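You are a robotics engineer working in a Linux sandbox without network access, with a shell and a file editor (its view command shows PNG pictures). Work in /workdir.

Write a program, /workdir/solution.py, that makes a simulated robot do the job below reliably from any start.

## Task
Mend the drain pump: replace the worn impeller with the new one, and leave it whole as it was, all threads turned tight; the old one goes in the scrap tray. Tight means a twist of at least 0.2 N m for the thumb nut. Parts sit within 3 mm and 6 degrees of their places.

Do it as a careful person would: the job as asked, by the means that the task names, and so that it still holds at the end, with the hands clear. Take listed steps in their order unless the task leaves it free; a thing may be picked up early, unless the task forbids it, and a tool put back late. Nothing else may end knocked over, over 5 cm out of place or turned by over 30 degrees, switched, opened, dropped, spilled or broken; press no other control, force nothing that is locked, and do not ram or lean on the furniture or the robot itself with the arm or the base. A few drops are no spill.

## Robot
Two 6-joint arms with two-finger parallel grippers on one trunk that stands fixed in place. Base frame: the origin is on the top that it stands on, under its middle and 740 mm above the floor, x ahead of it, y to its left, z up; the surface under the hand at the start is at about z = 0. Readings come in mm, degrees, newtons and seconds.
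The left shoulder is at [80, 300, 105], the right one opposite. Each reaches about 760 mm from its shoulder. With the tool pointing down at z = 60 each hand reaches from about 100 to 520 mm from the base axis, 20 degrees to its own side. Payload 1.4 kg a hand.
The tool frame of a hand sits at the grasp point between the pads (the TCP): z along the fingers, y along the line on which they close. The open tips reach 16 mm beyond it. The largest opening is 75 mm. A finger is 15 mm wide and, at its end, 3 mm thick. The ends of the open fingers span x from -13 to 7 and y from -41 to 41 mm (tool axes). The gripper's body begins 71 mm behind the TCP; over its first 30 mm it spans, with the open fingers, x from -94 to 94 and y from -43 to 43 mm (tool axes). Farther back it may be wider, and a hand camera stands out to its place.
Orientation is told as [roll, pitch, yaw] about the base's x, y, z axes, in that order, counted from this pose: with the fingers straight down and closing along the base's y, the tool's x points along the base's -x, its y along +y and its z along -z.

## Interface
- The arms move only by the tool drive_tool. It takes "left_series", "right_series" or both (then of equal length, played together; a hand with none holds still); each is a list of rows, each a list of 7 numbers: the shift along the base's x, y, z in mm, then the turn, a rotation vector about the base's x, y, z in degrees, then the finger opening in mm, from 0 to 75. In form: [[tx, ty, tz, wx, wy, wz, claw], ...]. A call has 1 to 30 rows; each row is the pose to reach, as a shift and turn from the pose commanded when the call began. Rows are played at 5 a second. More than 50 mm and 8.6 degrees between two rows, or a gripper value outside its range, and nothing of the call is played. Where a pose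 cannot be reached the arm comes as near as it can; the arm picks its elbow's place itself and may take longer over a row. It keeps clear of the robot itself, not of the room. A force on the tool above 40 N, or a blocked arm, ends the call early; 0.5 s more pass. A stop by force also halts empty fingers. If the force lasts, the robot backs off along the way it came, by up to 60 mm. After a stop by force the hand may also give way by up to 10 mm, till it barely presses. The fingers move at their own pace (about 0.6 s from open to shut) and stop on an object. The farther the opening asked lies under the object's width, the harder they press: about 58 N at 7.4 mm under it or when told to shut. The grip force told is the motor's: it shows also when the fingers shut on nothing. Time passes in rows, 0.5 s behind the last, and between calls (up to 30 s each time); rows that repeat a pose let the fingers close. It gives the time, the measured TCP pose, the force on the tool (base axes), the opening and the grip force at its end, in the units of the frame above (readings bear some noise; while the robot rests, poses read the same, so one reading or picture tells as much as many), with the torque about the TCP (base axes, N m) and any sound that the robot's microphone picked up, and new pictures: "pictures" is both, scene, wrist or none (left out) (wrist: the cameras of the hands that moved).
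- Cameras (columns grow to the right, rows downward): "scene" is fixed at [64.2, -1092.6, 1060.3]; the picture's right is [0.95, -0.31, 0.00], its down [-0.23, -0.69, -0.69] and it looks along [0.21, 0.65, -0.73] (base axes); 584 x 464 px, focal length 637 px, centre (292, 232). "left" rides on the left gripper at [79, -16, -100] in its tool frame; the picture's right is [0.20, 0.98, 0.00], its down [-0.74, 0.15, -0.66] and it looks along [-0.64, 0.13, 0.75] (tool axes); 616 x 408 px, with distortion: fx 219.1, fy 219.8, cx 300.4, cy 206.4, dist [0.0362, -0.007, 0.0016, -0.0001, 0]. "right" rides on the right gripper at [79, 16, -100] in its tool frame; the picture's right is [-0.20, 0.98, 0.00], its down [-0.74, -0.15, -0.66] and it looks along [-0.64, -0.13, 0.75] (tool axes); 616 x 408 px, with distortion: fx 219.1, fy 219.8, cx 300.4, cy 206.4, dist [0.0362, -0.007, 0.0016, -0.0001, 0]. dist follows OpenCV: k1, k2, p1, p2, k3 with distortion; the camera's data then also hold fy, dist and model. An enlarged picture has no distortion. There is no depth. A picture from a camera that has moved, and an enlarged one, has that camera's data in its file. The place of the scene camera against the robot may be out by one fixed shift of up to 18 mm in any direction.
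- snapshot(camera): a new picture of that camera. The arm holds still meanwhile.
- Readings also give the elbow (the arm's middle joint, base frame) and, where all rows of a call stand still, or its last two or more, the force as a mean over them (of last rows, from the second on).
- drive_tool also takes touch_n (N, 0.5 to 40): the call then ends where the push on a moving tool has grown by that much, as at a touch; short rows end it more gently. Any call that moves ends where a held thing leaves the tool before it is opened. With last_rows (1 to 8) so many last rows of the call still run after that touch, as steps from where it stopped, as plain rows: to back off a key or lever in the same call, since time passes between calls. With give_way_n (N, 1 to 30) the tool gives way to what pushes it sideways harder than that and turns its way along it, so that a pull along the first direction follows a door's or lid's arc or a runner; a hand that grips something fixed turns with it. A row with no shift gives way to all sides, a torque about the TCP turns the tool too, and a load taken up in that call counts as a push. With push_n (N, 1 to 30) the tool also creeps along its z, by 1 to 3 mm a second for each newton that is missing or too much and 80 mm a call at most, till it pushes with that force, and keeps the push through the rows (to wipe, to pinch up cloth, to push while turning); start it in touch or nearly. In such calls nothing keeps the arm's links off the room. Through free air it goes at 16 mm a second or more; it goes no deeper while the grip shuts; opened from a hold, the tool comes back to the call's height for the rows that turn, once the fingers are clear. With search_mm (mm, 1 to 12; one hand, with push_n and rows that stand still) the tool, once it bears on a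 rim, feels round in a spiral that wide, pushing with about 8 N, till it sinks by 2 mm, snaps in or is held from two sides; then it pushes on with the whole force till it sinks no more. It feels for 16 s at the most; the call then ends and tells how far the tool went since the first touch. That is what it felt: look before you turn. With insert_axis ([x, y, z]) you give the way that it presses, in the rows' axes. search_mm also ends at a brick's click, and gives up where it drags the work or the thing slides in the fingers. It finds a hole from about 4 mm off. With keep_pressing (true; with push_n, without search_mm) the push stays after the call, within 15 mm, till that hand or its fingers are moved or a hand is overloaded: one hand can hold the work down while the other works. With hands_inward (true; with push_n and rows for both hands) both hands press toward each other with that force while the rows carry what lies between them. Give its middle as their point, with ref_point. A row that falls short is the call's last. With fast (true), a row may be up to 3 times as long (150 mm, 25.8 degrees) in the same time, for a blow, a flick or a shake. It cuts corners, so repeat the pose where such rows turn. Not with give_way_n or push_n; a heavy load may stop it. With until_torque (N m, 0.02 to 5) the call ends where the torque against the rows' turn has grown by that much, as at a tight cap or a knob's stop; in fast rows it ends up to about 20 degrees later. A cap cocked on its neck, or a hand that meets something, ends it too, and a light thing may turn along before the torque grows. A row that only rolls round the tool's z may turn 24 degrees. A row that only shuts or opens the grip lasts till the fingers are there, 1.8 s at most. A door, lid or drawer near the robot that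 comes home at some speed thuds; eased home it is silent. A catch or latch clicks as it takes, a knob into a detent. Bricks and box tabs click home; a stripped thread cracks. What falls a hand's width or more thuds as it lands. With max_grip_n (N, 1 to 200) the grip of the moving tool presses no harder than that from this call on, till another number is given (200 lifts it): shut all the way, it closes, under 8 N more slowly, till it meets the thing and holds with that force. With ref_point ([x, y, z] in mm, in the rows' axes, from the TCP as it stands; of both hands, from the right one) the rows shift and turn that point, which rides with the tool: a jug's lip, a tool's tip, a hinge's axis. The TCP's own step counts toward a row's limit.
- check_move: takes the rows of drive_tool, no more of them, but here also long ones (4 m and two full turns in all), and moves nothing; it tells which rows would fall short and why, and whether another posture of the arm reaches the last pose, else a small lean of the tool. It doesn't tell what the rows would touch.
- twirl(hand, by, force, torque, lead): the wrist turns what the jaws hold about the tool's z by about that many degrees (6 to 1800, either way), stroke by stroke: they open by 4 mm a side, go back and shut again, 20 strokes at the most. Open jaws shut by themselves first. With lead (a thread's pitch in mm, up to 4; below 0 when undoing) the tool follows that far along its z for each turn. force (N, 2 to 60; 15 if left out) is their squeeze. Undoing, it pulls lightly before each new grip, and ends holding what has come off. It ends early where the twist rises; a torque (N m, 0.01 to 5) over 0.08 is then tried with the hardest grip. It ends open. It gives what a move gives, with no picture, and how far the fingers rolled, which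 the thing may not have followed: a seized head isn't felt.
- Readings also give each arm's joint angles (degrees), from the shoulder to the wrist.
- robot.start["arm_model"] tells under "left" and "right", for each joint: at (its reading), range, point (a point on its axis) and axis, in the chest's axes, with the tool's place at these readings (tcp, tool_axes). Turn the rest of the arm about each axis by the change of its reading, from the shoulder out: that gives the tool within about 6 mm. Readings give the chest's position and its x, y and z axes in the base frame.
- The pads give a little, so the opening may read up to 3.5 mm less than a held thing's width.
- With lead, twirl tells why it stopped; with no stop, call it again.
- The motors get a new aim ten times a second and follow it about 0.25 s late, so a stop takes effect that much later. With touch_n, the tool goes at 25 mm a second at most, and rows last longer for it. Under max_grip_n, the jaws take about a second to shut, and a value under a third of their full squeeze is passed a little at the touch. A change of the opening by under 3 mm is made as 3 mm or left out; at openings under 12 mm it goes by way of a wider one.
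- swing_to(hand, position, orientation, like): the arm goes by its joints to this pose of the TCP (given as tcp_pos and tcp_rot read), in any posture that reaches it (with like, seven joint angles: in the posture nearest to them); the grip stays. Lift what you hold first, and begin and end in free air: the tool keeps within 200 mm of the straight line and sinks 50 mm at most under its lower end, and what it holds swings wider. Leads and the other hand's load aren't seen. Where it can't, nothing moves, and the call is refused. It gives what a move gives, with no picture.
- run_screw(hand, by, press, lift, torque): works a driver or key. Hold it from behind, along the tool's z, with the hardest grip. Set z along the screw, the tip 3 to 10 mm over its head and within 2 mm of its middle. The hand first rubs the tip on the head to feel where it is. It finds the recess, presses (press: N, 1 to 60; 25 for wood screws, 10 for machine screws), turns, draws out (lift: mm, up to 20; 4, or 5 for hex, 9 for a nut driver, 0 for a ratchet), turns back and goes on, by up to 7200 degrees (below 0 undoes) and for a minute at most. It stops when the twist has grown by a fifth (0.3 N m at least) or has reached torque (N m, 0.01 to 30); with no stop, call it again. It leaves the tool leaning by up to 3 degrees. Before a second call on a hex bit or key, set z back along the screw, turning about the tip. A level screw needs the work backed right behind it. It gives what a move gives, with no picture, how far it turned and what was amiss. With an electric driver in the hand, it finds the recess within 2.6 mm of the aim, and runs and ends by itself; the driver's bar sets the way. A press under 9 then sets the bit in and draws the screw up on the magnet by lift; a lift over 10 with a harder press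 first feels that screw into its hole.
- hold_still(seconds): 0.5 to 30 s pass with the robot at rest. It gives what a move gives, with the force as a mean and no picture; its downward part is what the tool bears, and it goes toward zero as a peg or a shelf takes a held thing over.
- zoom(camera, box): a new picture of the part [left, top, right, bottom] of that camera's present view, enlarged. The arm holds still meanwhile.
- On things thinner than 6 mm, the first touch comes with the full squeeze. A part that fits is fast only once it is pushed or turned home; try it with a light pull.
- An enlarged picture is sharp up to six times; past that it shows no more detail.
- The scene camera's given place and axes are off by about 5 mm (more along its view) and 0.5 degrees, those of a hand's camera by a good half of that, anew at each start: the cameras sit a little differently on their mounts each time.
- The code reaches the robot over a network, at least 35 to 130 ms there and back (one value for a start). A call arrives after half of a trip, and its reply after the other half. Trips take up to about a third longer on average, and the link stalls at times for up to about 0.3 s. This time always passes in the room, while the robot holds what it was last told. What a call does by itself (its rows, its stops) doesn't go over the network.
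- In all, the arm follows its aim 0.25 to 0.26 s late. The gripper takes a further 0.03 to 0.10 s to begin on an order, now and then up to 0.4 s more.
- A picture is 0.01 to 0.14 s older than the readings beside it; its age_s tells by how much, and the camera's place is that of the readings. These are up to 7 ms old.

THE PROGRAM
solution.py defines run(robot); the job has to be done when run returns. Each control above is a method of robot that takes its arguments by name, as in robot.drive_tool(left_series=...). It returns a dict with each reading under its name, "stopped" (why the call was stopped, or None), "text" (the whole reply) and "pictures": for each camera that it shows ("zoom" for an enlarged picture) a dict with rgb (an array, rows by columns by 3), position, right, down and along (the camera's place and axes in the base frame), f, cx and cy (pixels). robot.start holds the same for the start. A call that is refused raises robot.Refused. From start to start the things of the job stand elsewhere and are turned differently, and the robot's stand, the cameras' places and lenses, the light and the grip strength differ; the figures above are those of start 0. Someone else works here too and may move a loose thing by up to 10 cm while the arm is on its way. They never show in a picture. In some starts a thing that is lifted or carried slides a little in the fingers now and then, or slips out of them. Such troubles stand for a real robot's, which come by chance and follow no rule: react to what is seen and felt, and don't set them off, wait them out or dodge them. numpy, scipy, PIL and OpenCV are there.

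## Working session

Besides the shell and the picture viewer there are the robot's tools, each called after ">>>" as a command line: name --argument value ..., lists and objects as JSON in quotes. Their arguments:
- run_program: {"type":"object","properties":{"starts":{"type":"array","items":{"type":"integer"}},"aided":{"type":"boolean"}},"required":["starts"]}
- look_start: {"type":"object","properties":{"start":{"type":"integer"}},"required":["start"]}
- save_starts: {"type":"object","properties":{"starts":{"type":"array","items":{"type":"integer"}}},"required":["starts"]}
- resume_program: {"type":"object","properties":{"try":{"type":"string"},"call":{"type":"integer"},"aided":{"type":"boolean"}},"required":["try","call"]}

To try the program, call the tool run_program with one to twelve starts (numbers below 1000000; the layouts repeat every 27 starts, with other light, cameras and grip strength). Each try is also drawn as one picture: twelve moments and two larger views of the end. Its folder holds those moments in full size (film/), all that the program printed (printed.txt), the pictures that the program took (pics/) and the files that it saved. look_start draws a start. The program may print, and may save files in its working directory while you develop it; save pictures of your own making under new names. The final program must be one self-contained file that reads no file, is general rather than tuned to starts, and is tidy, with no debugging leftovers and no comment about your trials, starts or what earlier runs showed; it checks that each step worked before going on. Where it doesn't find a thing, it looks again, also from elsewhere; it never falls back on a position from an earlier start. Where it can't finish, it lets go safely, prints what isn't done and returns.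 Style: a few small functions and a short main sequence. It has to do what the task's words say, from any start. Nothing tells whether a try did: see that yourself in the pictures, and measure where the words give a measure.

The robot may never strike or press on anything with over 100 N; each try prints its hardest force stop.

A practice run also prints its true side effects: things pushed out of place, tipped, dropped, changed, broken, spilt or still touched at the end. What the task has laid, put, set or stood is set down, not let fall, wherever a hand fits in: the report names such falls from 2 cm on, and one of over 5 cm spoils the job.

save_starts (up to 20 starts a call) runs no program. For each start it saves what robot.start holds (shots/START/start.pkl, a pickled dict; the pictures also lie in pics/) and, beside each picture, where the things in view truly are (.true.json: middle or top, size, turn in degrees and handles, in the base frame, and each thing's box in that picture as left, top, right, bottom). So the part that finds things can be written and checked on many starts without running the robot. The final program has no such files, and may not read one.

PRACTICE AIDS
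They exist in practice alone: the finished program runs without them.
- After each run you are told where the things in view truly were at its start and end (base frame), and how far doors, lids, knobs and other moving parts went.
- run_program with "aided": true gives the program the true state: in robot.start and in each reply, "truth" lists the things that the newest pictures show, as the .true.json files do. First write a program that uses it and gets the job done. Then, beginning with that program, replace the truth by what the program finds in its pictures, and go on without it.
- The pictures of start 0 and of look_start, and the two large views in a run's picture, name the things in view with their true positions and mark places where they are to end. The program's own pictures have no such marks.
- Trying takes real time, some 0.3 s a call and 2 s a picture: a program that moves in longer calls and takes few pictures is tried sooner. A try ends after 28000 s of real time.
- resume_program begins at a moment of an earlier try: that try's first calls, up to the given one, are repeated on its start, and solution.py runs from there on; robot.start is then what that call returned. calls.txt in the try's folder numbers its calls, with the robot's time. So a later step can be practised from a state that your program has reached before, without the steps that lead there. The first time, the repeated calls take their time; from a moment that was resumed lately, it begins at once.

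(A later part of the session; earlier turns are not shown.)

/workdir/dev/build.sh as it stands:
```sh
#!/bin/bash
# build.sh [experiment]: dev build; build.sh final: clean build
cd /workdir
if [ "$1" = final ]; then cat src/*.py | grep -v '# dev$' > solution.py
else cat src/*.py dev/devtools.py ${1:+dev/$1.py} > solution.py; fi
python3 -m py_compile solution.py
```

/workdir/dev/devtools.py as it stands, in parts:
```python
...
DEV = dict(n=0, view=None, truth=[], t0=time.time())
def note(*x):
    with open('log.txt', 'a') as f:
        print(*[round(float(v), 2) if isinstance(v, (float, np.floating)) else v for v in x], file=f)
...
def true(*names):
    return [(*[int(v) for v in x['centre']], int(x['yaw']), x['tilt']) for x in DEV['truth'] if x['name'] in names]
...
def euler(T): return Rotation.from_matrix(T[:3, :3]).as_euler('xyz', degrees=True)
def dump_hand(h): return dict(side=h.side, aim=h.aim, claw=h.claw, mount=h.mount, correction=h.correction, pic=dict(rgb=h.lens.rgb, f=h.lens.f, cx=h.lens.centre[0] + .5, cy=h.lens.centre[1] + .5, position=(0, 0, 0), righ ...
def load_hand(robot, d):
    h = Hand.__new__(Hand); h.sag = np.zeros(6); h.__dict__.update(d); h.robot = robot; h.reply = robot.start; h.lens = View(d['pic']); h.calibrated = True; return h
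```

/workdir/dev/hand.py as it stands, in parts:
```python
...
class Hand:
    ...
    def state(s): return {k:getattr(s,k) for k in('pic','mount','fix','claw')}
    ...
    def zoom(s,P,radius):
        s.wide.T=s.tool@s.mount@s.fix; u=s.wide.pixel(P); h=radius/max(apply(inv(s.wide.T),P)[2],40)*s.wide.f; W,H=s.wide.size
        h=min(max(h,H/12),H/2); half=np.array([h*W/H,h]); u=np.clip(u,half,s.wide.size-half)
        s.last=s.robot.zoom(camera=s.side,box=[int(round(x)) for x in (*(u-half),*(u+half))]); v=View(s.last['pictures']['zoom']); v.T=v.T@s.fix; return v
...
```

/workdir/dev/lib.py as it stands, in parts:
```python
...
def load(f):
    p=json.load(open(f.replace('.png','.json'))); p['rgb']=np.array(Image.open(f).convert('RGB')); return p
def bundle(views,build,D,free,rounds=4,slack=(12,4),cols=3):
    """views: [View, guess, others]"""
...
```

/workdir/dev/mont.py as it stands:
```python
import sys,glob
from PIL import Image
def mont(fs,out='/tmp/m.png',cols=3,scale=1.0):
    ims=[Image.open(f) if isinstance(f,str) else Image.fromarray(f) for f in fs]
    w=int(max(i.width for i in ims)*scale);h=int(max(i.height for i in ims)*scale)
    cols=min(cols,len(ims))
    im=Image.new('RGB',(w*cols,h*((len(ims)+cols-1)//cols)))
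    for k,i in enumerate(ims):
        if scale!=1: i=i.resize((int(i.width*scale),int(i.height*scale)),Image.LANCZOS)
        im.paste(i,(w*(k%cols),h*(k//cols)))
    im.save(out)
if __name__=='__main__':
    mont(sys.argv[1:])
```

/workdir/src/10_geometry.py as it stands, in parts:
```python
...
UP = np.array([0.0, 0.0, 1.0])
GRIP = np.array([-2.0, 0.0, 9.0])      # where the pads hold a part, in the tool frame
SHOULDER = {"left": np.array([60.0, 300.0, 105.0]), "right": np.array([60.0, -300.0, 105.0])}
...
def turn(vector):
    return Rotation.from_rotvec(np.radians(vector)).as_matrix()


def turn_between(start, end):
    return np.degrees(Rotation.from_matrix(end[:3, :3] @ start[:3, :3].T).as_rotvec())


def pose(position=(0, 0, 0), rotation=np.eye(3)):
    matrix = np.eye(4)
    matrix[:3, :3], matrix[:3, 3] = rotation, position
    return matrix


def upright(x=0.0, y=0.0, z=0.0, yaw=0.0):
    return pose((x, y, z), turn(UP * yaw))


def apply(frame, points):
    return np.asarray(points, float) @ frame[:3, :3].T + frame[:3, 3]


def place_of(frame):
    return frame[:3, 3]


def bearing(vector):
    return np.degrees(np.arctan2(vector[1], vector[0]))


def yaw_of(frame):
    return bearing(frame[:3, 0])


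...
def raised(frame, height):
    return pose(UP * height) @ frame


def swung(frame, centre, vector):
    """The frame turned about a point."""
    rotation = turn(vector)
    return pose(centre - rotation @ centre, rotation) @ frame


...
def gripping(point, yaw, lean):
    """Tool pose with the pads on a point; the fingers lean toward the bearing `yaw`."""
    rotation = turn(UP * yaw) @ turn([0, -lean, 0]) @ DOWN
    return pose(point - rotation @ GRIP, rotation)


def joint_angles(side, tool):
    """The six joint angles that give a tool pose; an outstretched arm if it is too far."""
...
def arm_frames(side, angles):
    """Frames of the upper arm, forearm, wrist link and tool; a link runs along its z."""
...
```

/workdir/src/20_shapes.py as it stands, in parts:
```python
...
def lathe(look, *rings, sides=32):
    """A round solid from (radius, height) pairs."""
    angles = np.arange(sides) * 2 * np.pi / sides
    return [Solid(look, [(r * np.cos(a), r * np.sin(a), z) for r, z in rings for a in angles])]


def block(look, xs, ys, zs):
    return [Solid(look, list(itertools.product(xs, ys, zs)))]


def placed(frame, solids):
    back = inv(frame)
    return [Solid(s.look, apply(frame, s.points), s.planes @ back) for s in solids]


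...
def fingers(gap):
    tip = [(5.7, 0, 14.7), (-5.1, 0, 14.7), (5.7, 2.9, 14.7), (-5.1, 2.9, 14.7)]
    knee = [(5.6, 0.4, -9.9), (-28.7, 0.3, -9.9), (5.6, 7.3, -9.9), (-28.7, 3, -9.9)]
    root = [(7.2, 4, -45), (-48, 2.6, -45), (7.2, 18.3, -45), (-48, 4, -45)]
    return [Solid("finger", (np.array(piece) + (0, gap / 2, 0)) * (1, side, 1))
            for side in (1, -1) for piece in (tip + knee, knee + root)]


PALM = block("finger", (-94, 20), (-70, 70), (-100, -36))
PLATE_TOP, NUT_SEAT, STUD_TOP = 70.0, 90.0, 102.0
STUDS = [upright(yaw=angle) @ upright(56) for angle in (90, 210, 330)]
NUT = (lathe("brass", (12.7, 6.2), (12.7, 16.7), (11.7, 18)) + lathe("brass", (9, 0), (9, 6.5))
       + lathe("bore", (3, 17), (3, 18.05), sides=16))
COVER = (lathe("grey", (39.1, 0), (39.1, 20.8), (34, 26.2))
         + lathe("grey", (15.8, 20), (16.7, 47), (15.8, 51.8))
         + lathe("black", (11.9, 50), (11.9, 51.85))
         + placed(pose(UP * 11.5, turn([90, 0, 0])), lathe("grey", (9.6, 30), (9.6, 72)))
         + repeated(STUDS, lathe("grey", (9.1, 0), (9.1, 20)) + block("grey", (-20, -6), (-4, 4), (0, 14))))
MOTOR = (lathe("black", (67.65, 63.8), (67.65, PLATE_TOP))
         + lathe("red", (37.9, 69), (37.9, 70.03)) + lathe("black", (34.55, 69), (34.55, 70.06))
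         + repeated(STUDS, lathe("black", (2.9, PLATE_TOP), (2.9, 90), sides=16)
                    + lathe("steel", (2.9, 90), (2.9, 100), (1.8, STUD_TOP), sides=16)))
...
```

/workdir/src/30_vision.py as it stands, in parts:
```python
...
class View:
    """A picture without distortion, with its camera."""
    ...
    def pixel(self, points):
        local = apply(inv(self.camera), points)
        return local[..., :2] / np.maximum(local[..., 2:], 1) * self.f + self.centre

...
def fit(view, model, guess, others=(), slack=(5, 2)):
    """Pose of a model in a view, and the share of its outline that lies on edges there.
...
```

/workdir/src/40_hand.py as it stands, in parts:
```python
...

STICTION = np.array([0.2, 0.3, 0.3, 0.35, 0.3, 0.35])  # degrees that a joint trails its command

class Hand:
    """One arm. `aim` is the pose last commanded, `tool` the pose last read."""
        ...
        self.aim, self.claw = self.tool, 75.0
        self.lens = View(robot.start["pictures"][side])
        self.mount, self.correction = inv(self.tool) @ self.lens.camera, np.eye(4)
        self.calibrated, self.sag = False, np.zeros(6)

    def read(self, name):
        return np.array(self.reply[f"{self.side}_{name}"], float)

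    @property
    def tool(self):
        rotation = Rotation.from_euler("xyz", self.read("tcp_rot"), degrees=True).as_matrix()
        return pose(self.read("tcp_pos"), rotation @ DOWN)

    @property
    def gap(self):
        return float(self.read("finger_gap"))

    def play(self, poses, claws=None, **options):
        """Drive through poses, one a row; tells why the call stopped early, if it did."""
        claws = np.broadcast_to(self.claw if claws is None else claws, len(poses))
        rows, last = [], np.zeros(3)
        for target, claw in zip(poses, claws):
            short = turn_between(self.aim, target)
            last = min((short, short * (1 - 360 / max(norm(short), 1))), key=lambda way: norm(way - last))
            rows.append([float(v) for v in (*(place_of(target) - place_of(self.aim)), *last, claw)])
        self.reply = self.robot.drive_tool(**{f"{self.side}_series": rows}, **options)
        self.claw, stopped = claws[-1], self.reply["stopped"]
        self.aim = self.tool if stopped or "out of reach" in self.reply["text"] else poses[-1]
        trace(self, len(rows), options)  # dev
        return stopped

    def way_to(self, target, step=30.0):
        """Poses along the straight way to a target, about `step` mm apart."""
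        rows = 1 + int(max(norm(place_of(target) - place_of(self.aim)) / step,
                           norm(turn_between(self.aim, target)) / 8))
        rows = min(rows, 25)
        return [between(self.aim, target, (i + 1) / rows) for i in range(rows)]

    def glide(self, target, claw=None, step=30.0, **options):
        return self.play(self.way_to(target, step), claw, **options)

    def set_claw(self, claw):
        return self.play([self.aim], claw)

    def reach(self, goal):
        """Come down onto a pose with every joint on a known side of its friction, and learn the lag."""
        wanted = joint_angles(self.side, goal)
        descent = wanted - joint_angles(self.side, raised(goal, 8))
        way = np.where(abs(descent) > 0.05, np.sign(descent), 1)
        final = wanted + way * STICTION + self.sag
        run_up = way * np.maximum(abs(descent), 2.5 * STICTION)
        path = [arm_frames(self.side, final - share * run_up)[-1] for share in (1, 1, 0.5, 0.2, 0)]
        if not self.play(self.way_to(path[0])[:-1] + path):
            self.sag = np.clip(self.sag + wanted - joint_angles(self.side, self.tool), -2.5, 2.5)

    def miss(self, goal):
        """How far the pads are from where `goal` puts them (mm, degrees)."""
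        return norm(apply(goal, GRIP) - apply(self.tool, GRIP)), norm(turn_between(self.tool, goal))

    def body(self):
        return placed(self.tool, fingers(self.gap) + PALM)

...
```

View /tmp/m.png

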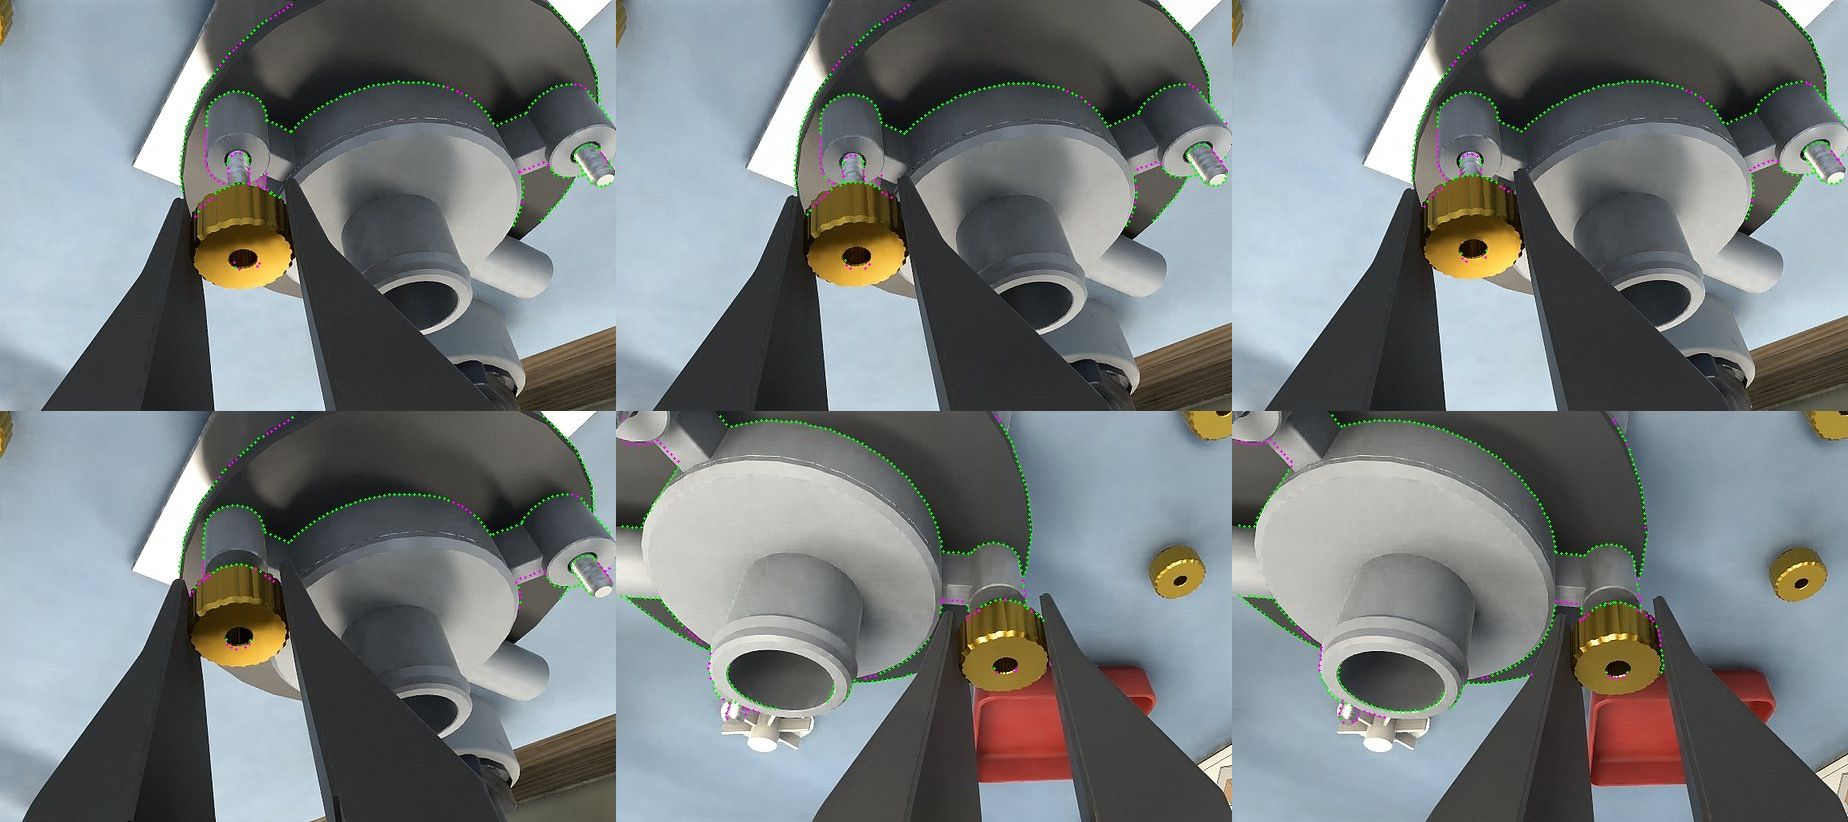

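```bash
cd /workdir; cat > dev/e13.py <<'EOF'
def run(robot):
    a=Hand(robot,'right'); rng=np.random.default_rng(0)
    a.glide(raised(a.aim,30))
    for pt,dy in (((350,-100,130),0),((260,-200,135),95)):
        pt=np.array(pt,float); G=gripping(pt,bearing(pt-SHOULDER['right'])+dy,10); q=joint_angles('right',G)
        desc=q-joint_angles('right',raised(G,8)); way=np.where(abs(desc)>.05,np.sign(desc),1); note('descent',desc*10)
        FK=lambda x: arm_frames('right',x)[-1]
        prof=dict(
          cur=[FK(q-s*way*np.maximum(abs(desc),2.5*STICTION)) for s in (1,1,.5,.2,0)],
          long=[FK(q-s*way*np.maximum(abs(desc),1.5)) for s in (1,1,.7,.45,.25,.1,0)],
          slow=[FK(q-s*way*np.maximum(abs(desc),1.5)) for s in (1,1,.6,.5,.4,.3,.2,.1,0)],
          dither=[FK(q-s*way) for s in (1.2,1.2,-.9,-.9,.65,.65,-.45,-.45,.3,.3,0)],
          cart=[raised(G,s) for s in (10,10,6,3,1,0)])
        for name,path in prof.items():
            E=[];X=[]
            for k in range(5):
                a.glide(pose(rng.normal(0,6,3))@swung(G,pt,rng.normal(0,2,3)))
                a.play(path); E.append(joint_angles('right',a.tool)-q); X.append(apply(a.tool,GRIP)-pt)
            E=np.array(E)*100;X=np.array(X)
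            note(name,'joint mean',(E.mean(0)*way).astype(int),'sd',E.std(0).astype(int),'xyz',X.mean(0),X.std(0))
EOF
dev/build.sh e13
```

```text
(no output)
```

>>> run_program --starts '[58,1009]' --aided true

```text
start 58: the program crashed; ended at 108 s after 75 calls; force stops 0; side effects: none; picture: runs/020_start58/film.png
truly, at the start (base frame, mm): drain pump motor middle [215.0, -66.0, 51.0], turned -72.0 degrees; new impeller middle [215.0, -278.0, 12.0], turned -96.0 degrees; pump cover middle [211.0, -67.0, 96.0], turned -72.0 degrees; thumb nut middle [268.0, -49.0, 99.0], turned -72.0 degrees; thumb nut middle [173.0, -28.0, 99.0], turned -72.0 degrees; thumb nut middle [203.0, -121.0, 99.0], turned -72.0 degrees; pump scrap top [402.0, -202.0, 4.0], turned 113.0 degrees; coiled drain hose middle [460.0, 310.0, 39.0], turned -90.0 degrees; scrap tray middle [402.0, -202.0, 14.0], turned 113.0 degrees; leaflet middle [681.0, -319.0, 133.0], turned -89.0 degrees; tool case middle [470.0, -730.0, 58.0], turned -2.0 degrees
truly, at the end (base frame, mm): drain pump motor middle [215.0, -66.0, 51.0], turned -72.0 degrees; new impeller middle [215.0, -278.0, 12.0], turned -96.0 degrees; pump cover middle [211.0, -67.0, 96.0], turned -72.0 degrees; thumb nut middle [268.0, -49.0, 99.0], turned -72.0 degrees; thumb nut middle [173.0, -28.0, 99.0], turned -72.0 degrees; thumb nut middle [203.0, -121.0, 99.0], turned -72.0 degrees; pump scrap top [402.0, -202.0, 4.0], turned 113.0 degrees; coiled drain hose middle [460.0, 310.0, 39.0], turned -90.0 degrees; scrap tray middle [402.0, -202.0, 14.0], turned 113.0 degrees; leaflet middle [681.0, -319.0, 133.0], turned -89.0 degrees
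Traceback (most recent call last):
  File "solution.py", line 482, in run
    a.play(path); E.append(joint_angles('right',a.tool)-q); X.append(apply(a.tool,GRIP)-pt)
    ~~~~~~^^^^^^
  File "solution.py", line 381, in play
    self.reply = self.robot.drive_tool(**{f"{self.side}_series": rows}, **options)
                 ~~~~~~~~~~~~~~~~~~~~~^^^^^^^^^^^^^^^^^^^^^^^^^^^^^^^^^^^^^^^^^^^^
Refused: row 1 steps farther than a row can; nothing moved

start 1009: the program crashed; ended at 105 s after 75 calls; force stops 0; side effects: none; picture: runs/020_start1009/film.png
truly, at the start (base frame, mm): drain pump motor middle [302.0, 135.0, 51.0], turned 21.0 degrees; new impeller middle [458.0, 190.0, 12.0], turned 178.0 degrees; pump cover middle [304.0, 132.0, 96.0], turned 21.0 degrees; thumb nut middle [282.0, 187.0, 99.0], turned 21.0 degrees; thumb nut middle [267.0, 91.0, 99.0], turned 21.0 degrees; thumb nut middle [358.0, 127.0, 99.0], turned 21.0 degrees; pump scrap top [224.0, -88.0, 4.0], turned -29.0 degrees; leaflet middle [379.0, 359.0, 133.0], turned -2.0 degrees; scrap tray middle [224.0, -88.0, 14.0], turned -29.0 degrees
truly, at the end (base frame, mm): drain pump motor middle [302.0, 135.0, 51.0], turned 21.0 degrees; new impeller middle [458.0, 190.0, 12.0], turned 178.0 degrees; pump cover middle [304.0, 132.0, 96.0], turned 21.0 degrees; thumb nut middle [282.0, 187.0, 99.0], turned 21.0 degrees; thumb nut middle [267.0, 91.0, 99.0], turned 21.0 degrees; thumb nut middle [358.0, 127.0, 99.0], turned 21.0 degrees; pump scrap top [224.0, -88.0, 4.0], turned -29.0 degrees; leaflet middle [379.0, 359.0, 133.0], turned -2.0 degrees; scrap tray middle [224.0, -88.0, 14.0], turned -29.0 degrees
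Traceback (most recent call last):
  File "solution.py", line 482, in run
    a.play(path); E.append(joint_angles('right',a.tool)-q); X.append(apply(a.tool,GRIP)-pt)
    ~~~~~~^^^^^^
  File "solution.py", line 381, in play
    self.reply = self.robot.drive_tool(**{f"{self.side}_series": rows}, **options)
                 ~~~~~~~~~~~~~~~~~~~~~^^^^^^^^^^^^^^^^^^^^^^^^^^^^^^^^^^^^^^^^^^^^
Refused: row 1 steps farther than a row can; nothing moved
```

```bash
cd /workdir; grep -v '^    \.' runs/020_start*/log.txt
```

```text
runs/020_start1009/log.txt:descent [  0.   -2.3  21.3 -19.    0.    0. ]
runs/020_start1009/log.txt:cur joint mean [  -7  -17 -121 -103  -34  -29] sd [12 35 27 16 16  9] xyz [ 1.2 -1.3  4.3] [0.7 0.6 1.9]
runs/020_start1009/log.txt:long joint mean [ -27  -61 -117  -96  -47  -37] sd [ 8 12 11 14 11  8] xyz [ 2.5 -2.5  1.6] [0.2 0.4 0.8]
runs/020_start1009/log.txt:slow joint mean [ -30  -80 -117 -104  -44  -34] sd [ 6 22 31 25  7 13] xyz [ 2.3 -2.6  0.4] [0.3 0.4 0.5]
runs/020_start1009/log.txt:dither joint mean [-10 -24 -55 -45   0   2] sd [ 6 15 25 18  6  8] xyz [ 0.6 -0.4  1. ] [0.7 0.2 0.4]
runs/020_start1009/log.txt:cart joint mean [  18   -2 -120  -97   -5    9] sd [19 63 20 17 20 29] xyz [-0.2  1.1  5.1] [0.8 0.9 3.1]
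runs/020_start1009/log.txt:descent [  0.   -1.9  19.9 -17.9   0.    0. ]
runs/020_start1009/log.txt:cur joint mean [ -17  -58 -145 -119  -19  -34] sd [15 17  7 11 10 16] xyz [ 1.5 -0.6  4.3] [0.4 0.5 0.5]
runs/020_start1009/log.txt:long joint mean [ -32  -66 -134 -115  -20  -39] sd [ 8 19 14  8 15  9] xyz [ 1.7 -1.2  3.6] [0.5 0.2 0.2]
runs/020_start58/log.txt:descent [  0.   -2.3  21.3 -19.    0.    0. ]
runs/020_start58/log.txt:cur joint mean [-10 -42 -46 -25 -33 -27] sd [ 6 32 18 16 17 10] xyz [ 1.8 -1.1 -0.4] [0.2 0.3 2.5]
runs/020_start58/log.txt:long joint mean [-24 -90 -69 -44 -44 -32] sd [ 4 19 13 12 11  8] xyz [ 2.7 -1.9 -2.2] [0.2 0.4 1.4]
runs/020_start58/log.txt:slow joint mean [-29 -87 -57 -36 -39 -41] sd [ 6 15 29 21  9  7] xyz [ 2.7 -2.1 -2.5] [0.3 0.5 1.4]
runs/020_start58/log.txt:dither joint mean [ -7 -31   0  12  -4  -5] sd [ 8 19 11 11  9 14] xyz [ 0.9 -0.2 -1.8] [0.5 0.5 1.4]
runs/020_start58/log.txt:cart joint mean [  6 -16 -48 -23 -12   5] sd [17 48 16 12 35 41] xyz [0.7 0.6 1.1] [0.6 0.7 3.4]
runs/020_start58/log.txt:descent [  0.   -1.9  19.9 -17.9   0.    0. ]
runs/020_start58/log.txt:cur joint mean [-17 -51 -47 -21 -33 -31] sd [11 18 13 15 11 14] xyz [ 2.1 -0.8  0.3] [0.4 0.4 0.5]
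runs/020_start58/log.txt:long joint mean [-29 -62 -39 -17 -53 -45] sd [ 9 20 14 13 14 10] xyz [ 2.6 -1.8 -0.4] [0.3 0.2 0.3]
```

```bash
cd /workdir; cat > /tmp/t.py <<'EOF'
exec(open('/workdir/dev/lib.py').read())
d,P=pickle.load(open('runs/019_start58/state.pkl','rb'))
fs=sorted(glob.glob('runs/019_start58/pics/*zoom.png'))
ims=[]
for f in (fs[-4],fs[-2]):
    v=View(load(f),d['correction']); tool=v.camera@inv(d['correction'])@inv(d['mount'])
    held=pose((-3.2,.7,16),turn([0,-170.4,0])); N=tool@held
    im=cv2.resize(v.rgb,None,fx=3,fy=3,interpolation=cv2.INTER_CUBIC)
    for s,c in [(s,(255,0,0)) for s in placed(tool,fingers(24.9))]+[(s,(0,255,0)) for s in placed(N,NUT)]:
        h=cv2.convexHull(((v.pixel(s.points)+.5)*3-.5).astype(np.int32)); cv2.polylines(im,[h],True,c,1)
    u=(v.pixel(apply(N,UP*9))*3).astype(int); ims.append(im[u[1]-300:u[1]+300,u[0]-300:u[0]+300])
mont(ims)
EOF
python3 /tmp/t.py
```

```text
(no output)
```

View /tmp/m.png

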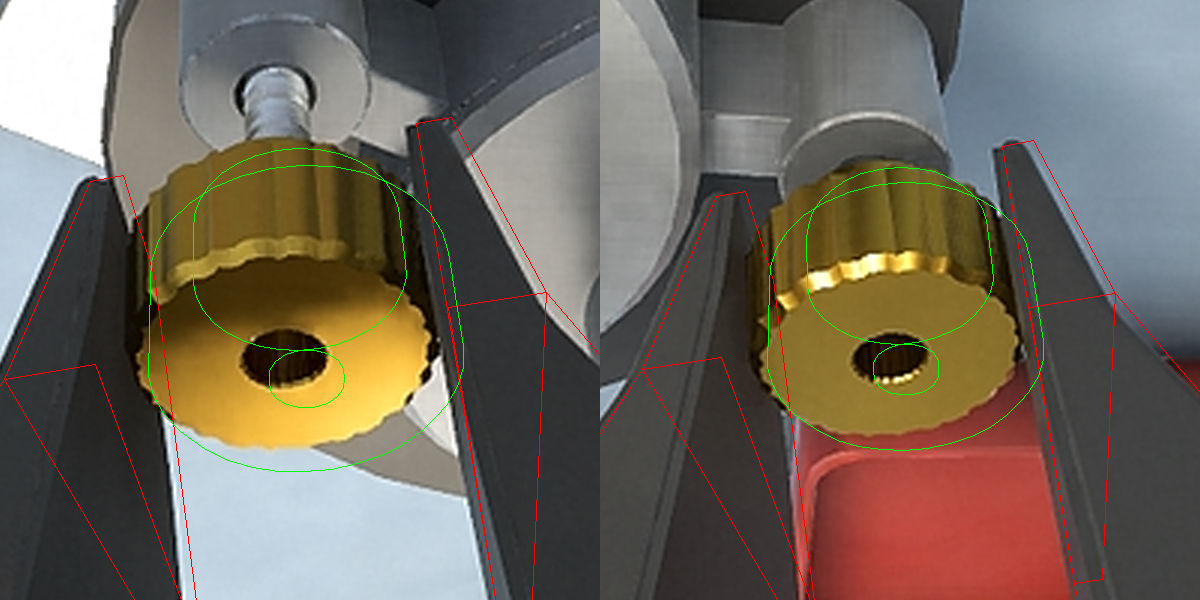

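```bash
cd /workdir; python3 - <<'EOF'
s=open('src/20_shapes.py').read()
s=s.replace('''def block(look''','''def patch(look, radius, height):
    """A round spot of another colour on a face."""
    return lathe(look, (radius, height), (radius, height + 0.03), sides=24 if radius < 20 else 32)


def block(look''')
s=s.replace('PALM = block("finger", (-94, 20), (-70, 70), (-100, -36))','PALM = block("finger", (-94, 15), (-70, 70), (-100, -45))')
s=s.replace('''
       + lathe("bore", (3, 17), (3, 18.05), sides=16))''',' + patch("bore", 3.2, 18))')
s=s.replace('lathe("black", (11.9, 50), (11.9, 51.85))','patch("black", 11.9, 51.8)')
s=s.replace('lathe("red", (37.9, 69), (37.9, 70.03)) + lathe("black", (34.55, 69), (34.55, 70.06))','patch("red", 37.9, PLATE_TOP) + patch("black", 34.55, PLATE_TOP + 0.03)')
open('src/20_shapes.py','w').write(s)
s=open('src/40_hand.py').read()
s=s.replace('return placed(self.tool, fingers(self.gap) + PALM)','return placed(self.tool, fingers(self.gap + 1.2 * self.grips) + PALM)')
s=s.replace('''    def play(self''','''    @property
    def grips(self):
        return bool(self.read("gripper_force") > 6)

    def play(self''')
s=s.replace('STICTION = np.array([0.2, 0.3, 0.3, 0.35, 0.3, 0.35])','STICTION = np.array([0.28, 0.6, 0.55, 0.4, 0.42, 0.38])')
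a=s.index('        way = np.where(abs(descent)'); b=s.index('    def miss(self')
s=s[:a]+'''        way = np.where(descent < -0.6, -1, 1)
        final = wanted + way * STICTION + self.sag
        run_up = way * np.maximum(abs(descent), (1.2, 1.6, 1.5, 1.5, 1.5, 1.5))
        path = [arm_frames(self.side, final - share * run_up)[-1] for share in (1, 1, 0.7, 0.45, 0.25, 0.1, 0)]
        if not self.play(self.way_to(path[0])[:-1] + path):
            self.sag = np.clip(self.sag + 0.7 * (wanted - joint_angles(self.side, self.tool)), -2, 2)

'''+s[b:]
open('src/40_hand.py','w').write(s)
EOF
cat > /tmp/t.py <<'EOF'
exec(open('/workdir/dev/lib.py').read())
d,P=pickle.load(open('runs/019_start58/state.pkl','rb'))
fs=sorted(glob.glob('runs/019_start58/pics/*zoom.png'))
ims=[]; C=MOTOR+placed(upright(z=70),COVER); views=[]
for f in fs[-8:]:
    v=View(load(f),d['correction']); tool=v.camera@inv(d['correction'])@inv(d['mount'])
    held=pose((-1.2,0,17),turn([0,-170.4,0])); N=tool@held; body=placed(tool,fingers(26.1)+PALM)
    P,q=fit(v,C,P,body+placed(N,NUT),(8,2))
    N,q2=fit(v,NUT,N,body+placed(P,C),(3,2)); held=inv(tool)@N; rel=inv(P@raised(STUDS[0],90))@N
    note(q,q2,place_of(held),held[:3,2]*57.3,place_of(rel),euler(rel)); ims.append(v.im); views.append([v,N,body+placed(P,C)])
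D=dict(r=12.7,lo=6.2,ch=16.7,rt=11.7,rc=9.,rb=3.2)
def build(D):
    g=type('g',(),D); return lathe('brass',(g.r,g.lo),(g.r,g.ch),(g.rt,18))+lathe('brass',(g.rc,0),(g.rc,6.5))+patch('bore',g.rb,18)
fs=sorted(glob.glob('runs/019_start58/pics/*zoom.png'))
for f in fs[2:4]:
    v=View(load(f),d['correction']); tool=v.camera@inv(d['correction'])@inv(d['mount']); views.append([v,pose((428.7,-2,1.8),P[:3,:3]),placed(tool,fingers(42)+PALM)])
bundle(views[1::2]+views[-2:-1],build,D,['lo','ch','rt','rc','rb'],3,(2,1))
EOF
python3 /tmp/t.py
```

```text
0.72 0.6 [-1.5 -0.8 17.6] [ -9.3  -0.1 -56.5] [ 2.6  2.6 28.5] [  0.7   0.4 130.2]
0.79 0.64 [-1.7 -0.9 17.8] [ -9.1  -0.  -56.6] [-3.8 -0.8 12.6] [  0.2  -0.5 130.7]
0.77 0.69 [-1.7 -1.  17.8] [ -9.4   0.1 -56.5] [-0.7  1.5 16.8] [ -0.7  -0.1 131. ]
0.78 0.64 [-1.4 -0.8 17.6] [ -9.3   0.  -56.5] [ 0.2  0.3 16.5] [ -0.2  -0.1 130.7]
0.78 0.68 [-1.7 -0.9 17.8] [ -9.2  -0.  -56.6] [ 0.5  0.4 14.3] [ -0.   -0.2 130.7]
0.85 0.71 [-1.4 -1.  17.7] [ -9.   -0.1 -56.6] [ 0.9 -1.1  6.5] [ -0.1  -0.1 130.6]
0.82 0.7 [-2.2 -0.8 17.2] [ -9.2   0.1 -56.6] [ 1. -0.  6.] [  2.4  -2.1 -69.2]
0.81 0.67 [-1.9 -0.9 17.3] [ -9.3   0.2 -56.5] [0.6 0.3 6.1] [  1.2  -2.  -69.4]
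[263.9 -58.  102.8] [  1.6  -0.2 149. ] 0.68
[267.6 -55.6 106.9] [  1.3   0.3 149.1] 0.66
[269.  -56.7  96.5] [  1.5   0.2 148.9] 0.71
[268.7 -58.5  96.2] [ -0.7  -2.2 -50.9] 0.67
[428.6  -2.1   1.9] [ -1.4  -0.7 -71.5] 0.84
[428.3  -2.4   1.9] [ -1.3  -0.7 -71.5] 0.96
{'lo': 5.82, 'ch': 17.45, 'rt': 12.2, 'rc': 8.5, 'rb': 3.28}
{'lo': 6.19, 'ch': 17.26, 'rt': 12.03, 'rc': 7.81, 'rb': 3.25}
[263.  -57.1 101.6] [  1.6  -0.1 149. ] 0.91
[266.6 -54.8 105.7] [  1.3   0.4 149.1] 0.91
[268.6 -56.5  95.9] [  1.4   0.2 148.9] 0.85
[268.9 -58.8  95.6] [ -0.7  -2.3 -50.9] 0.83
[429.2  -1.9   1.1] [ -1.5  -1.  -71.5] 0.98
[428.6  -2.2   1.1] [ -1.6  -0.8 -71.6] 0.97
{'lo': 5.85, 'ch': 17.31, 'rt': 12.03, 'rc': 8.17, 'rb': 3.27}
```

View /tmp/m.png

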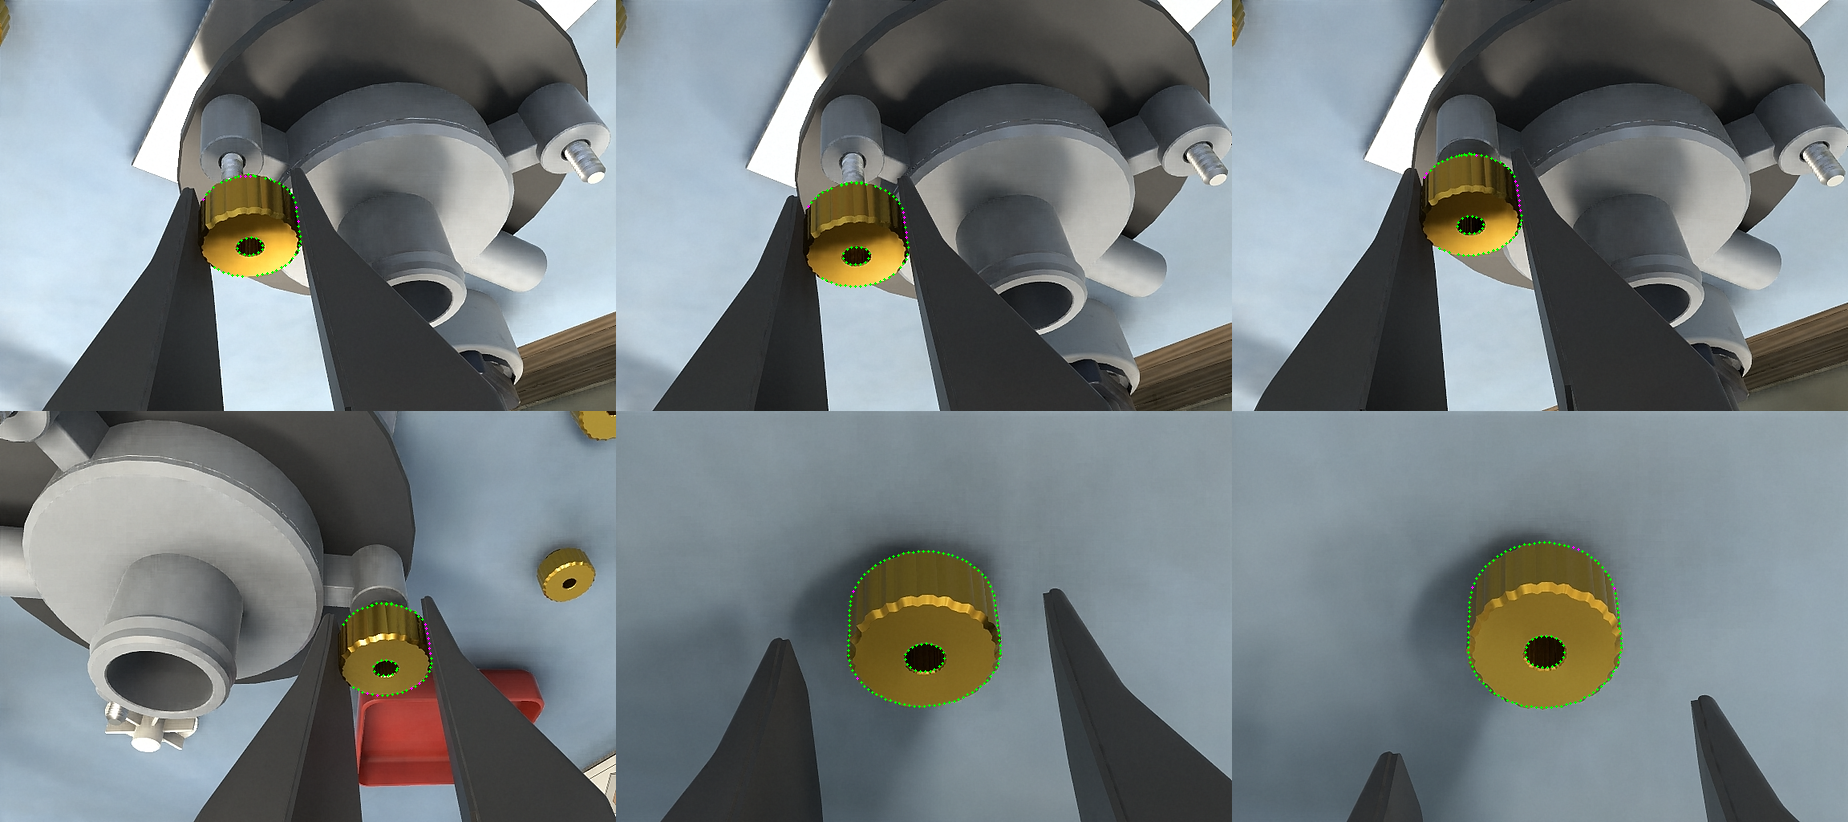

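```bash
cd /workdir; python3 - <<'EOF'
s=open('src/20_shapes.py').read()
s=s.replace('(12.7, 6.2), (12.7, 16.7), (11.7, 18)) + lathe("brass", (9, 0), (9, 6.5))','(12.7, 6), (12.7, 17.3), (12, 18)) + lathe("brass", (8, 0), (8, 6.5))').replace('"bore", 3.2, 18','"bore", 3.27, 18')
open('src/20_shapes.py','w').write(s)
EOF
cat > dev/e14.py <<'EOF'
def run(robot):
    d,P=pickle.load(open('/workdir/runs/019_start58/state.pkl','rb')); a=load_hand(robot,d); a.aim=a.tool
    def pump(skip=None): return MOTOR+placed(upright(z=70),COVER)
    i=0;S=STUDS[i]; h=5.5; az=bearing(place_of(P@S)-SHOULDER['right']); start=az+100; sweep=-200
    goal=lambda ang,up=0: P@gripping(apply(S,UP*(103+h+up)),ang-yaw_of(P),10)
    def look():
        nonlocal P,h
        v=a.look(apply(P,place_of(S)*.6+UP*95),60)
        P,q=fit(v,pump(i),P,a.body()+placed(P@raised(S,90+h),NUT))
        N,q2=fit(v,NUT,P@raised(S,90+h),a.body()+placed(P,pump(i)),(2,.1)); rel=place_of(inv(P@raised(S,90))@N); h=rel[2]
        e=apply(P@S,UP*(103+h))-apply(a.tool,GRIP)
        note(DEV['n'],'q',q,q2,'nut',rel,'e',e,true('drain pump motor'),[x for x in true('thumb nut') if norm(np.array(x[:2])-place_of(N)[:2])<25],int(time.time()-DEV['t0']))
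        return e
    a.set_claw(38); a.glide(goal(az)); a.glide(goal(start+10)); a.glide(goal(start),38); offset=np.zeros(3)
    for k in range(26):
        e=look(); offset+=e*(.8 if k==0 else .4)
        if h<1.0: break
        path=[pose(offset+UP*an/360)@goal(start+an) for an in np.linspace(0,sweep,11)]
        back=[pose(offset+UP*sweep/360)@goal(start+an) for an in [*np.linspace(sweep,10,11),0]]
        a.play([path[0]]+path+[path[-1]]+back,[38]+[22.5]*12+[38]*12,fast=True)
        h+=sweep/360
    for k in range(3):
        a.play([pose(offset)@goal(start)],22.5)
        for an in range(-20,-201,-20):
            a.play([pose(offset+UP*an/360)@goal(start+an+10)]+[pose(offset+UP*an/360)@goal(start+an)]*3,fast=True); lag=turn_between(a.aim,a.tool)[2]
            note('an',an,'lag',lag,'Tz',float(a.read('ft_torque')[2]))
            if lag>1.5: break
        if lag>1.5: break
        a.play([pose(offset+UP*sweep/360)@goal(start+an) for an in [sweep,*np.linspace(sweep,10,11),0]],38,fast=True); offset+=.4*look()
    look()
    pickle.dump((dump_hand(a),P),open('state.pkl','wb'))
EOF
dev/build.sh e14
```

```text
(no output)
```

>>> resume_program --try "runs/019_start58" --call 185 --aided true

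```text
start 58: the program ran to its end; ended at 424 s after 50 calls; force stops 0; side effects: pump nut is still touched; picture: runs/021_start58/film.png
truly, at the start (base frame, mm): drain pump motor middle [215.0, -66.0, 51.0], turned -72.0 degrees; new impeller middle [215.0, -278.0, 12.0], turned -96.0 degrees; pump cover middle [211.0, -67.0, 96.0], turned -72.0 degrees; thumb nut middle [268.0, -49.0, 99.0], turned -72.0 degrees; thumb nut middle [173.0, -28.0, 99.0], turned -72.0 degrees; thumb nut middle [203.0, -121.0, 99.0], turned -72.0 degrees; pump scrap top [402.0, -202.0, 4.0], turned 113.0 degrees; coiled drain hose middle [460.0, 310.0, 39.0], turned -90.0 degrees; scrap tray middle [402.0, -202.0, 14.0], turned 113.0 degrees; leaflet middle [681.0, -319.0, 133.0], turned -89.0 degrees; tool case middle [470.0, -730.0, 58.0], turned -2.0 degrees
truly, at the end (base frame, mm): drain pump motor middle [215.0, -69.0, 51.0], turned -71.0 degrees; new impeller middle [215.0, -278.0, 12.0], turned -96.0 degrees; pump cover middle [211.0, -70.0, 96.0], turned -72.0 degrees; thumb nut middle [268.0, -51.0, 99.0], turned -80.0 degrees; thumb nut middle [383.0, -53.0, 9.0], turned 174.0 degrees; thumb nut middle [335.0, 16.0, 9.0], turned -154.0 degrees; pump scrap top [402.0, -202.0, 4.0], turned 113.0 degrees; coiled drain hose middle [460.0, 310.0, 39.0], turned -90.0 degrees; scrap tray middle [402.0, -202.0, 14.0], turned 113.0 degrees
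```

```bash
cd /workdir; R=runs/021_start58; grep -v '^    \.' $R/log.txt | cut -c1-230; tail -4 $R/log.txt; tail -3 $R/calls.txt
```

```text
1 q 0.91 0.97 nut [0.3 0.3 4.9] e [4.4 1.5 7.7] [(214, -68, 51, -71, 0)] [(267, -50, 104, 89, 0)] 82
2 q 0.88 0.91 nut [0.4 0.4 4.2] e [-1.  -1.5  2.1] [(214, -69, 51, -71, 0)] [(267, -51, 104, -112, 0)] 96
3 q 0.88 0.94 nut [0.4 0.6 3.6] e [ 0.4 -0.3  0.8] [(214, -68, 51, -71, 0)] [(267, -50, 103, 52, 0)] 110
4 q 0.88 0.96 nut [0.4 0.5 3.2] e [ 0.1 -0.7  1.4] [(214, -68, 51, -71, 0)] [(267, -50, 103, -150, 0)] 124
5 q 0.88 0.9 nut [0.5 0.5 2.6] e [-0.1 -1.   0.4] [(215, -69, 51, -71, 0)] [(268, -50, 102, 10, 0)] 136
6 q 0.88 0.96 nut [0.5 0.5 2.2] e [-1.  -0.6 -0.2] [(215, -69, 51, -71, 0)] [(268, -50, 102, 171, 0)] 145
7 q 0.89 0.92 nut [0.6 0.4 1.6] e [1.1 0.9 0.6] [(215, -69, 51, -71, 0)] [(268, -50, 101, -30, 0)] 154
8 q 0.86 0.87 nut [0.6 0.6 1.1] e [ 0.6 -0.7  0.2] [(215, -69, 51, -71, 0)] [(268, -51, 101, 130, 0)] 169
9 q 0.86 0.87 nut [0.6 0.5 0.5] e [-0.4  0.3 -0.3] [(215, -69, 51, -71, 0)] [(268, -51, 100, -67, 0)] 185
an -20 lag 0.06 Tz 0.06
an -40 lag 0.16 Tz 0.06
an -60 lag 0.43 Tz 0.05
an -80 lag 0.46 Tz 0.06
an -100 lag 0.29 Tz 0.03
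an -120 lag 0.01 Tz 0.04
an -140 lag 0.2 Tz 0.09
an -160 lag 0.1 Tz 0.04
an -180 lag -0.14 Tz 0.02
an -200 lag 0.22 Tz 0.07
10 q 0.86 0.93 nut [0.7 0.3 0.2] e [-0.1 -0.9 -0.1] [(215, -69, 51, -71, 0)] [(268, -51, 99, 92, 0)] 259
an -20 lag 0.43 Tz 0.06
an -40 lag 0.64 Tz 0.05
an -60 lag 0.35 Tz 0.07
an -80 lag 0.38 Tz 0.03
an -100 lag 0.2 Tz 0.05
an -120 lag 0.25 Tz 0.1
an -140 lag 0.15 Tz 0.06
an -160 lag 0.74 Tz 0.11
an -180 lag 1.16 Tz 0.31
an -200 lag 1.4 Tz 0.22
11 q 0.89 0.87 nut [ 0.7  0.2 -0.2] e [-1.   0.6  0.2] [(215, -69, 51, -71, 0)] [(268, -51, 99, -80, 0)] 330
an -20 lag 1.52 Tz 0.26
12 q 0.75 0.95 nut [ 0.6  0.5 -0.4] e [-0.6 -1.4 -0.5] [(215, -69, 51, -71, 0)] [(268, -51, 99, -80, 0)] 341
    . 422.6 r 1 [272.7 -58.5 111.6] lag [-1.7  0.5 -8.3] F [ 2.4  0.  -0.3] T [-15  15   0] gap 25.2 24.9  
    . 424.0 r 4 [271.6 -58.5 111.8] lag [-2.   1.4 -8.1] F [2.  0.5 0.4] T [-28  27  26] gap 25.5 26.0 {'fast': True} 
an -20 lag 1.52 Tz 0.26
12 q 0.75 0.95 nut [ 0.6  0.5 -0.4] e [-0.6 -1.4 -0.5] [(215, -69, 51, -71, 0)] [(268, -51, 99, -80, 0)] 341
233 422.6 s drive_tool
234 424.0 s drive_tool
235 424.1 s zoom
```

```bash
cd /workdir; cat > dev/e15.py <<'EOF'
def run(robot):
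    d,P=pickle.load(open('/workdir/runs/021_start58/state.pkl','rb')); a=load_hand(robot,d)
    c=place_of(P@STUDS[0]); a.set_claw(10)
    for k in range(24):
        T=swung(a.aim,c,P[:3,2]*-2.5); a.play([T]*4); lag=turn_between(a.aim,a.tool)[2]
        a.look(apply(a.tool,GRIP),60)
        note('an',k*2.5+2.5,'lag',lag,'Tz',float(a.read('ft_torque')[2]),a.read('force'),true('drain pump motor'),true('thumb nut')[:1],[l for l in a.reply['text'].split('\n') if 'sound' in l or 'hear' in l])
    note(a.reply['text'])
EOF
dev/build.sh e15
```

```text
(no output)
```

>>> resume_program --try "runs/021_start58" --call 235 --aided true

```text
start 58: the program ran to its end; ended at 462 s after 49 calls; force stops 0; side effects: pump nut is still touched; picture: runs/022_start58/film.png
truly, at the start (base frame, mm): drain pump motor middle [215.0, -66.0, 51.0], turned -72.0 degrees; new impeller middle [215.0, -278.0, 12.0], turned -96.0 degrees; pump cover middle [211.0, -67.0, 96.0], turned -72.0 degrees; thumb nut middle [268.0, -49.0, 99.0], turned -72.0 degrees; thumb nut middle [173.0, -28.0, 99.0], turned -72.0 degrees; thumb nut middle [203.0, -121.0, 99.0], turned -72.0 degrees; pump scrap top [402.0, -202.0, 4.0], turned 113.0 degrees; coiled drain hose middle [460.0, 310.0, 39.0], turned -90.0 degrees; scrap tray middle [402.0, -202.0, 14.0], turned 113.0 degrees; leaflet middle [681.0, -319.0, 133.0], turned -89.0 degrees; tool case middle [470.0, -730.0, 58.0], turned -2.0 degrees
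truly, at the end (base frame, mm): drain pump motor middle [208.0, -78.0, 52.0], turned -80.0 degrees; new impeller middle [215.0, -278.0, 12.0], turned -96.0 degrees; pump cover middle [204.0, -79.0, 97.0], turned -80.0 degrees; thumb nut middle [263.0, -68.0, 100.0], turned -97.0 degrees; thumb nut middle [383.0, -53.0, 9.0], turned 174.0 degrees; thumb nut middle [335.0, 16.0, 9.0], turned -154.0 degrees; worn impeller middle [208.0, -78.0, 83.0], turned -80.0 degrees; pump scrap top [402.0, -202.0, 4.0], turned 113.0 degrees; coiled drain hose middle [460.0, 310.0, 39.0], turned -90.0 degrees; scrap tray middle [402.0, -202.0, 14.0], turned 113.0 degrees
```

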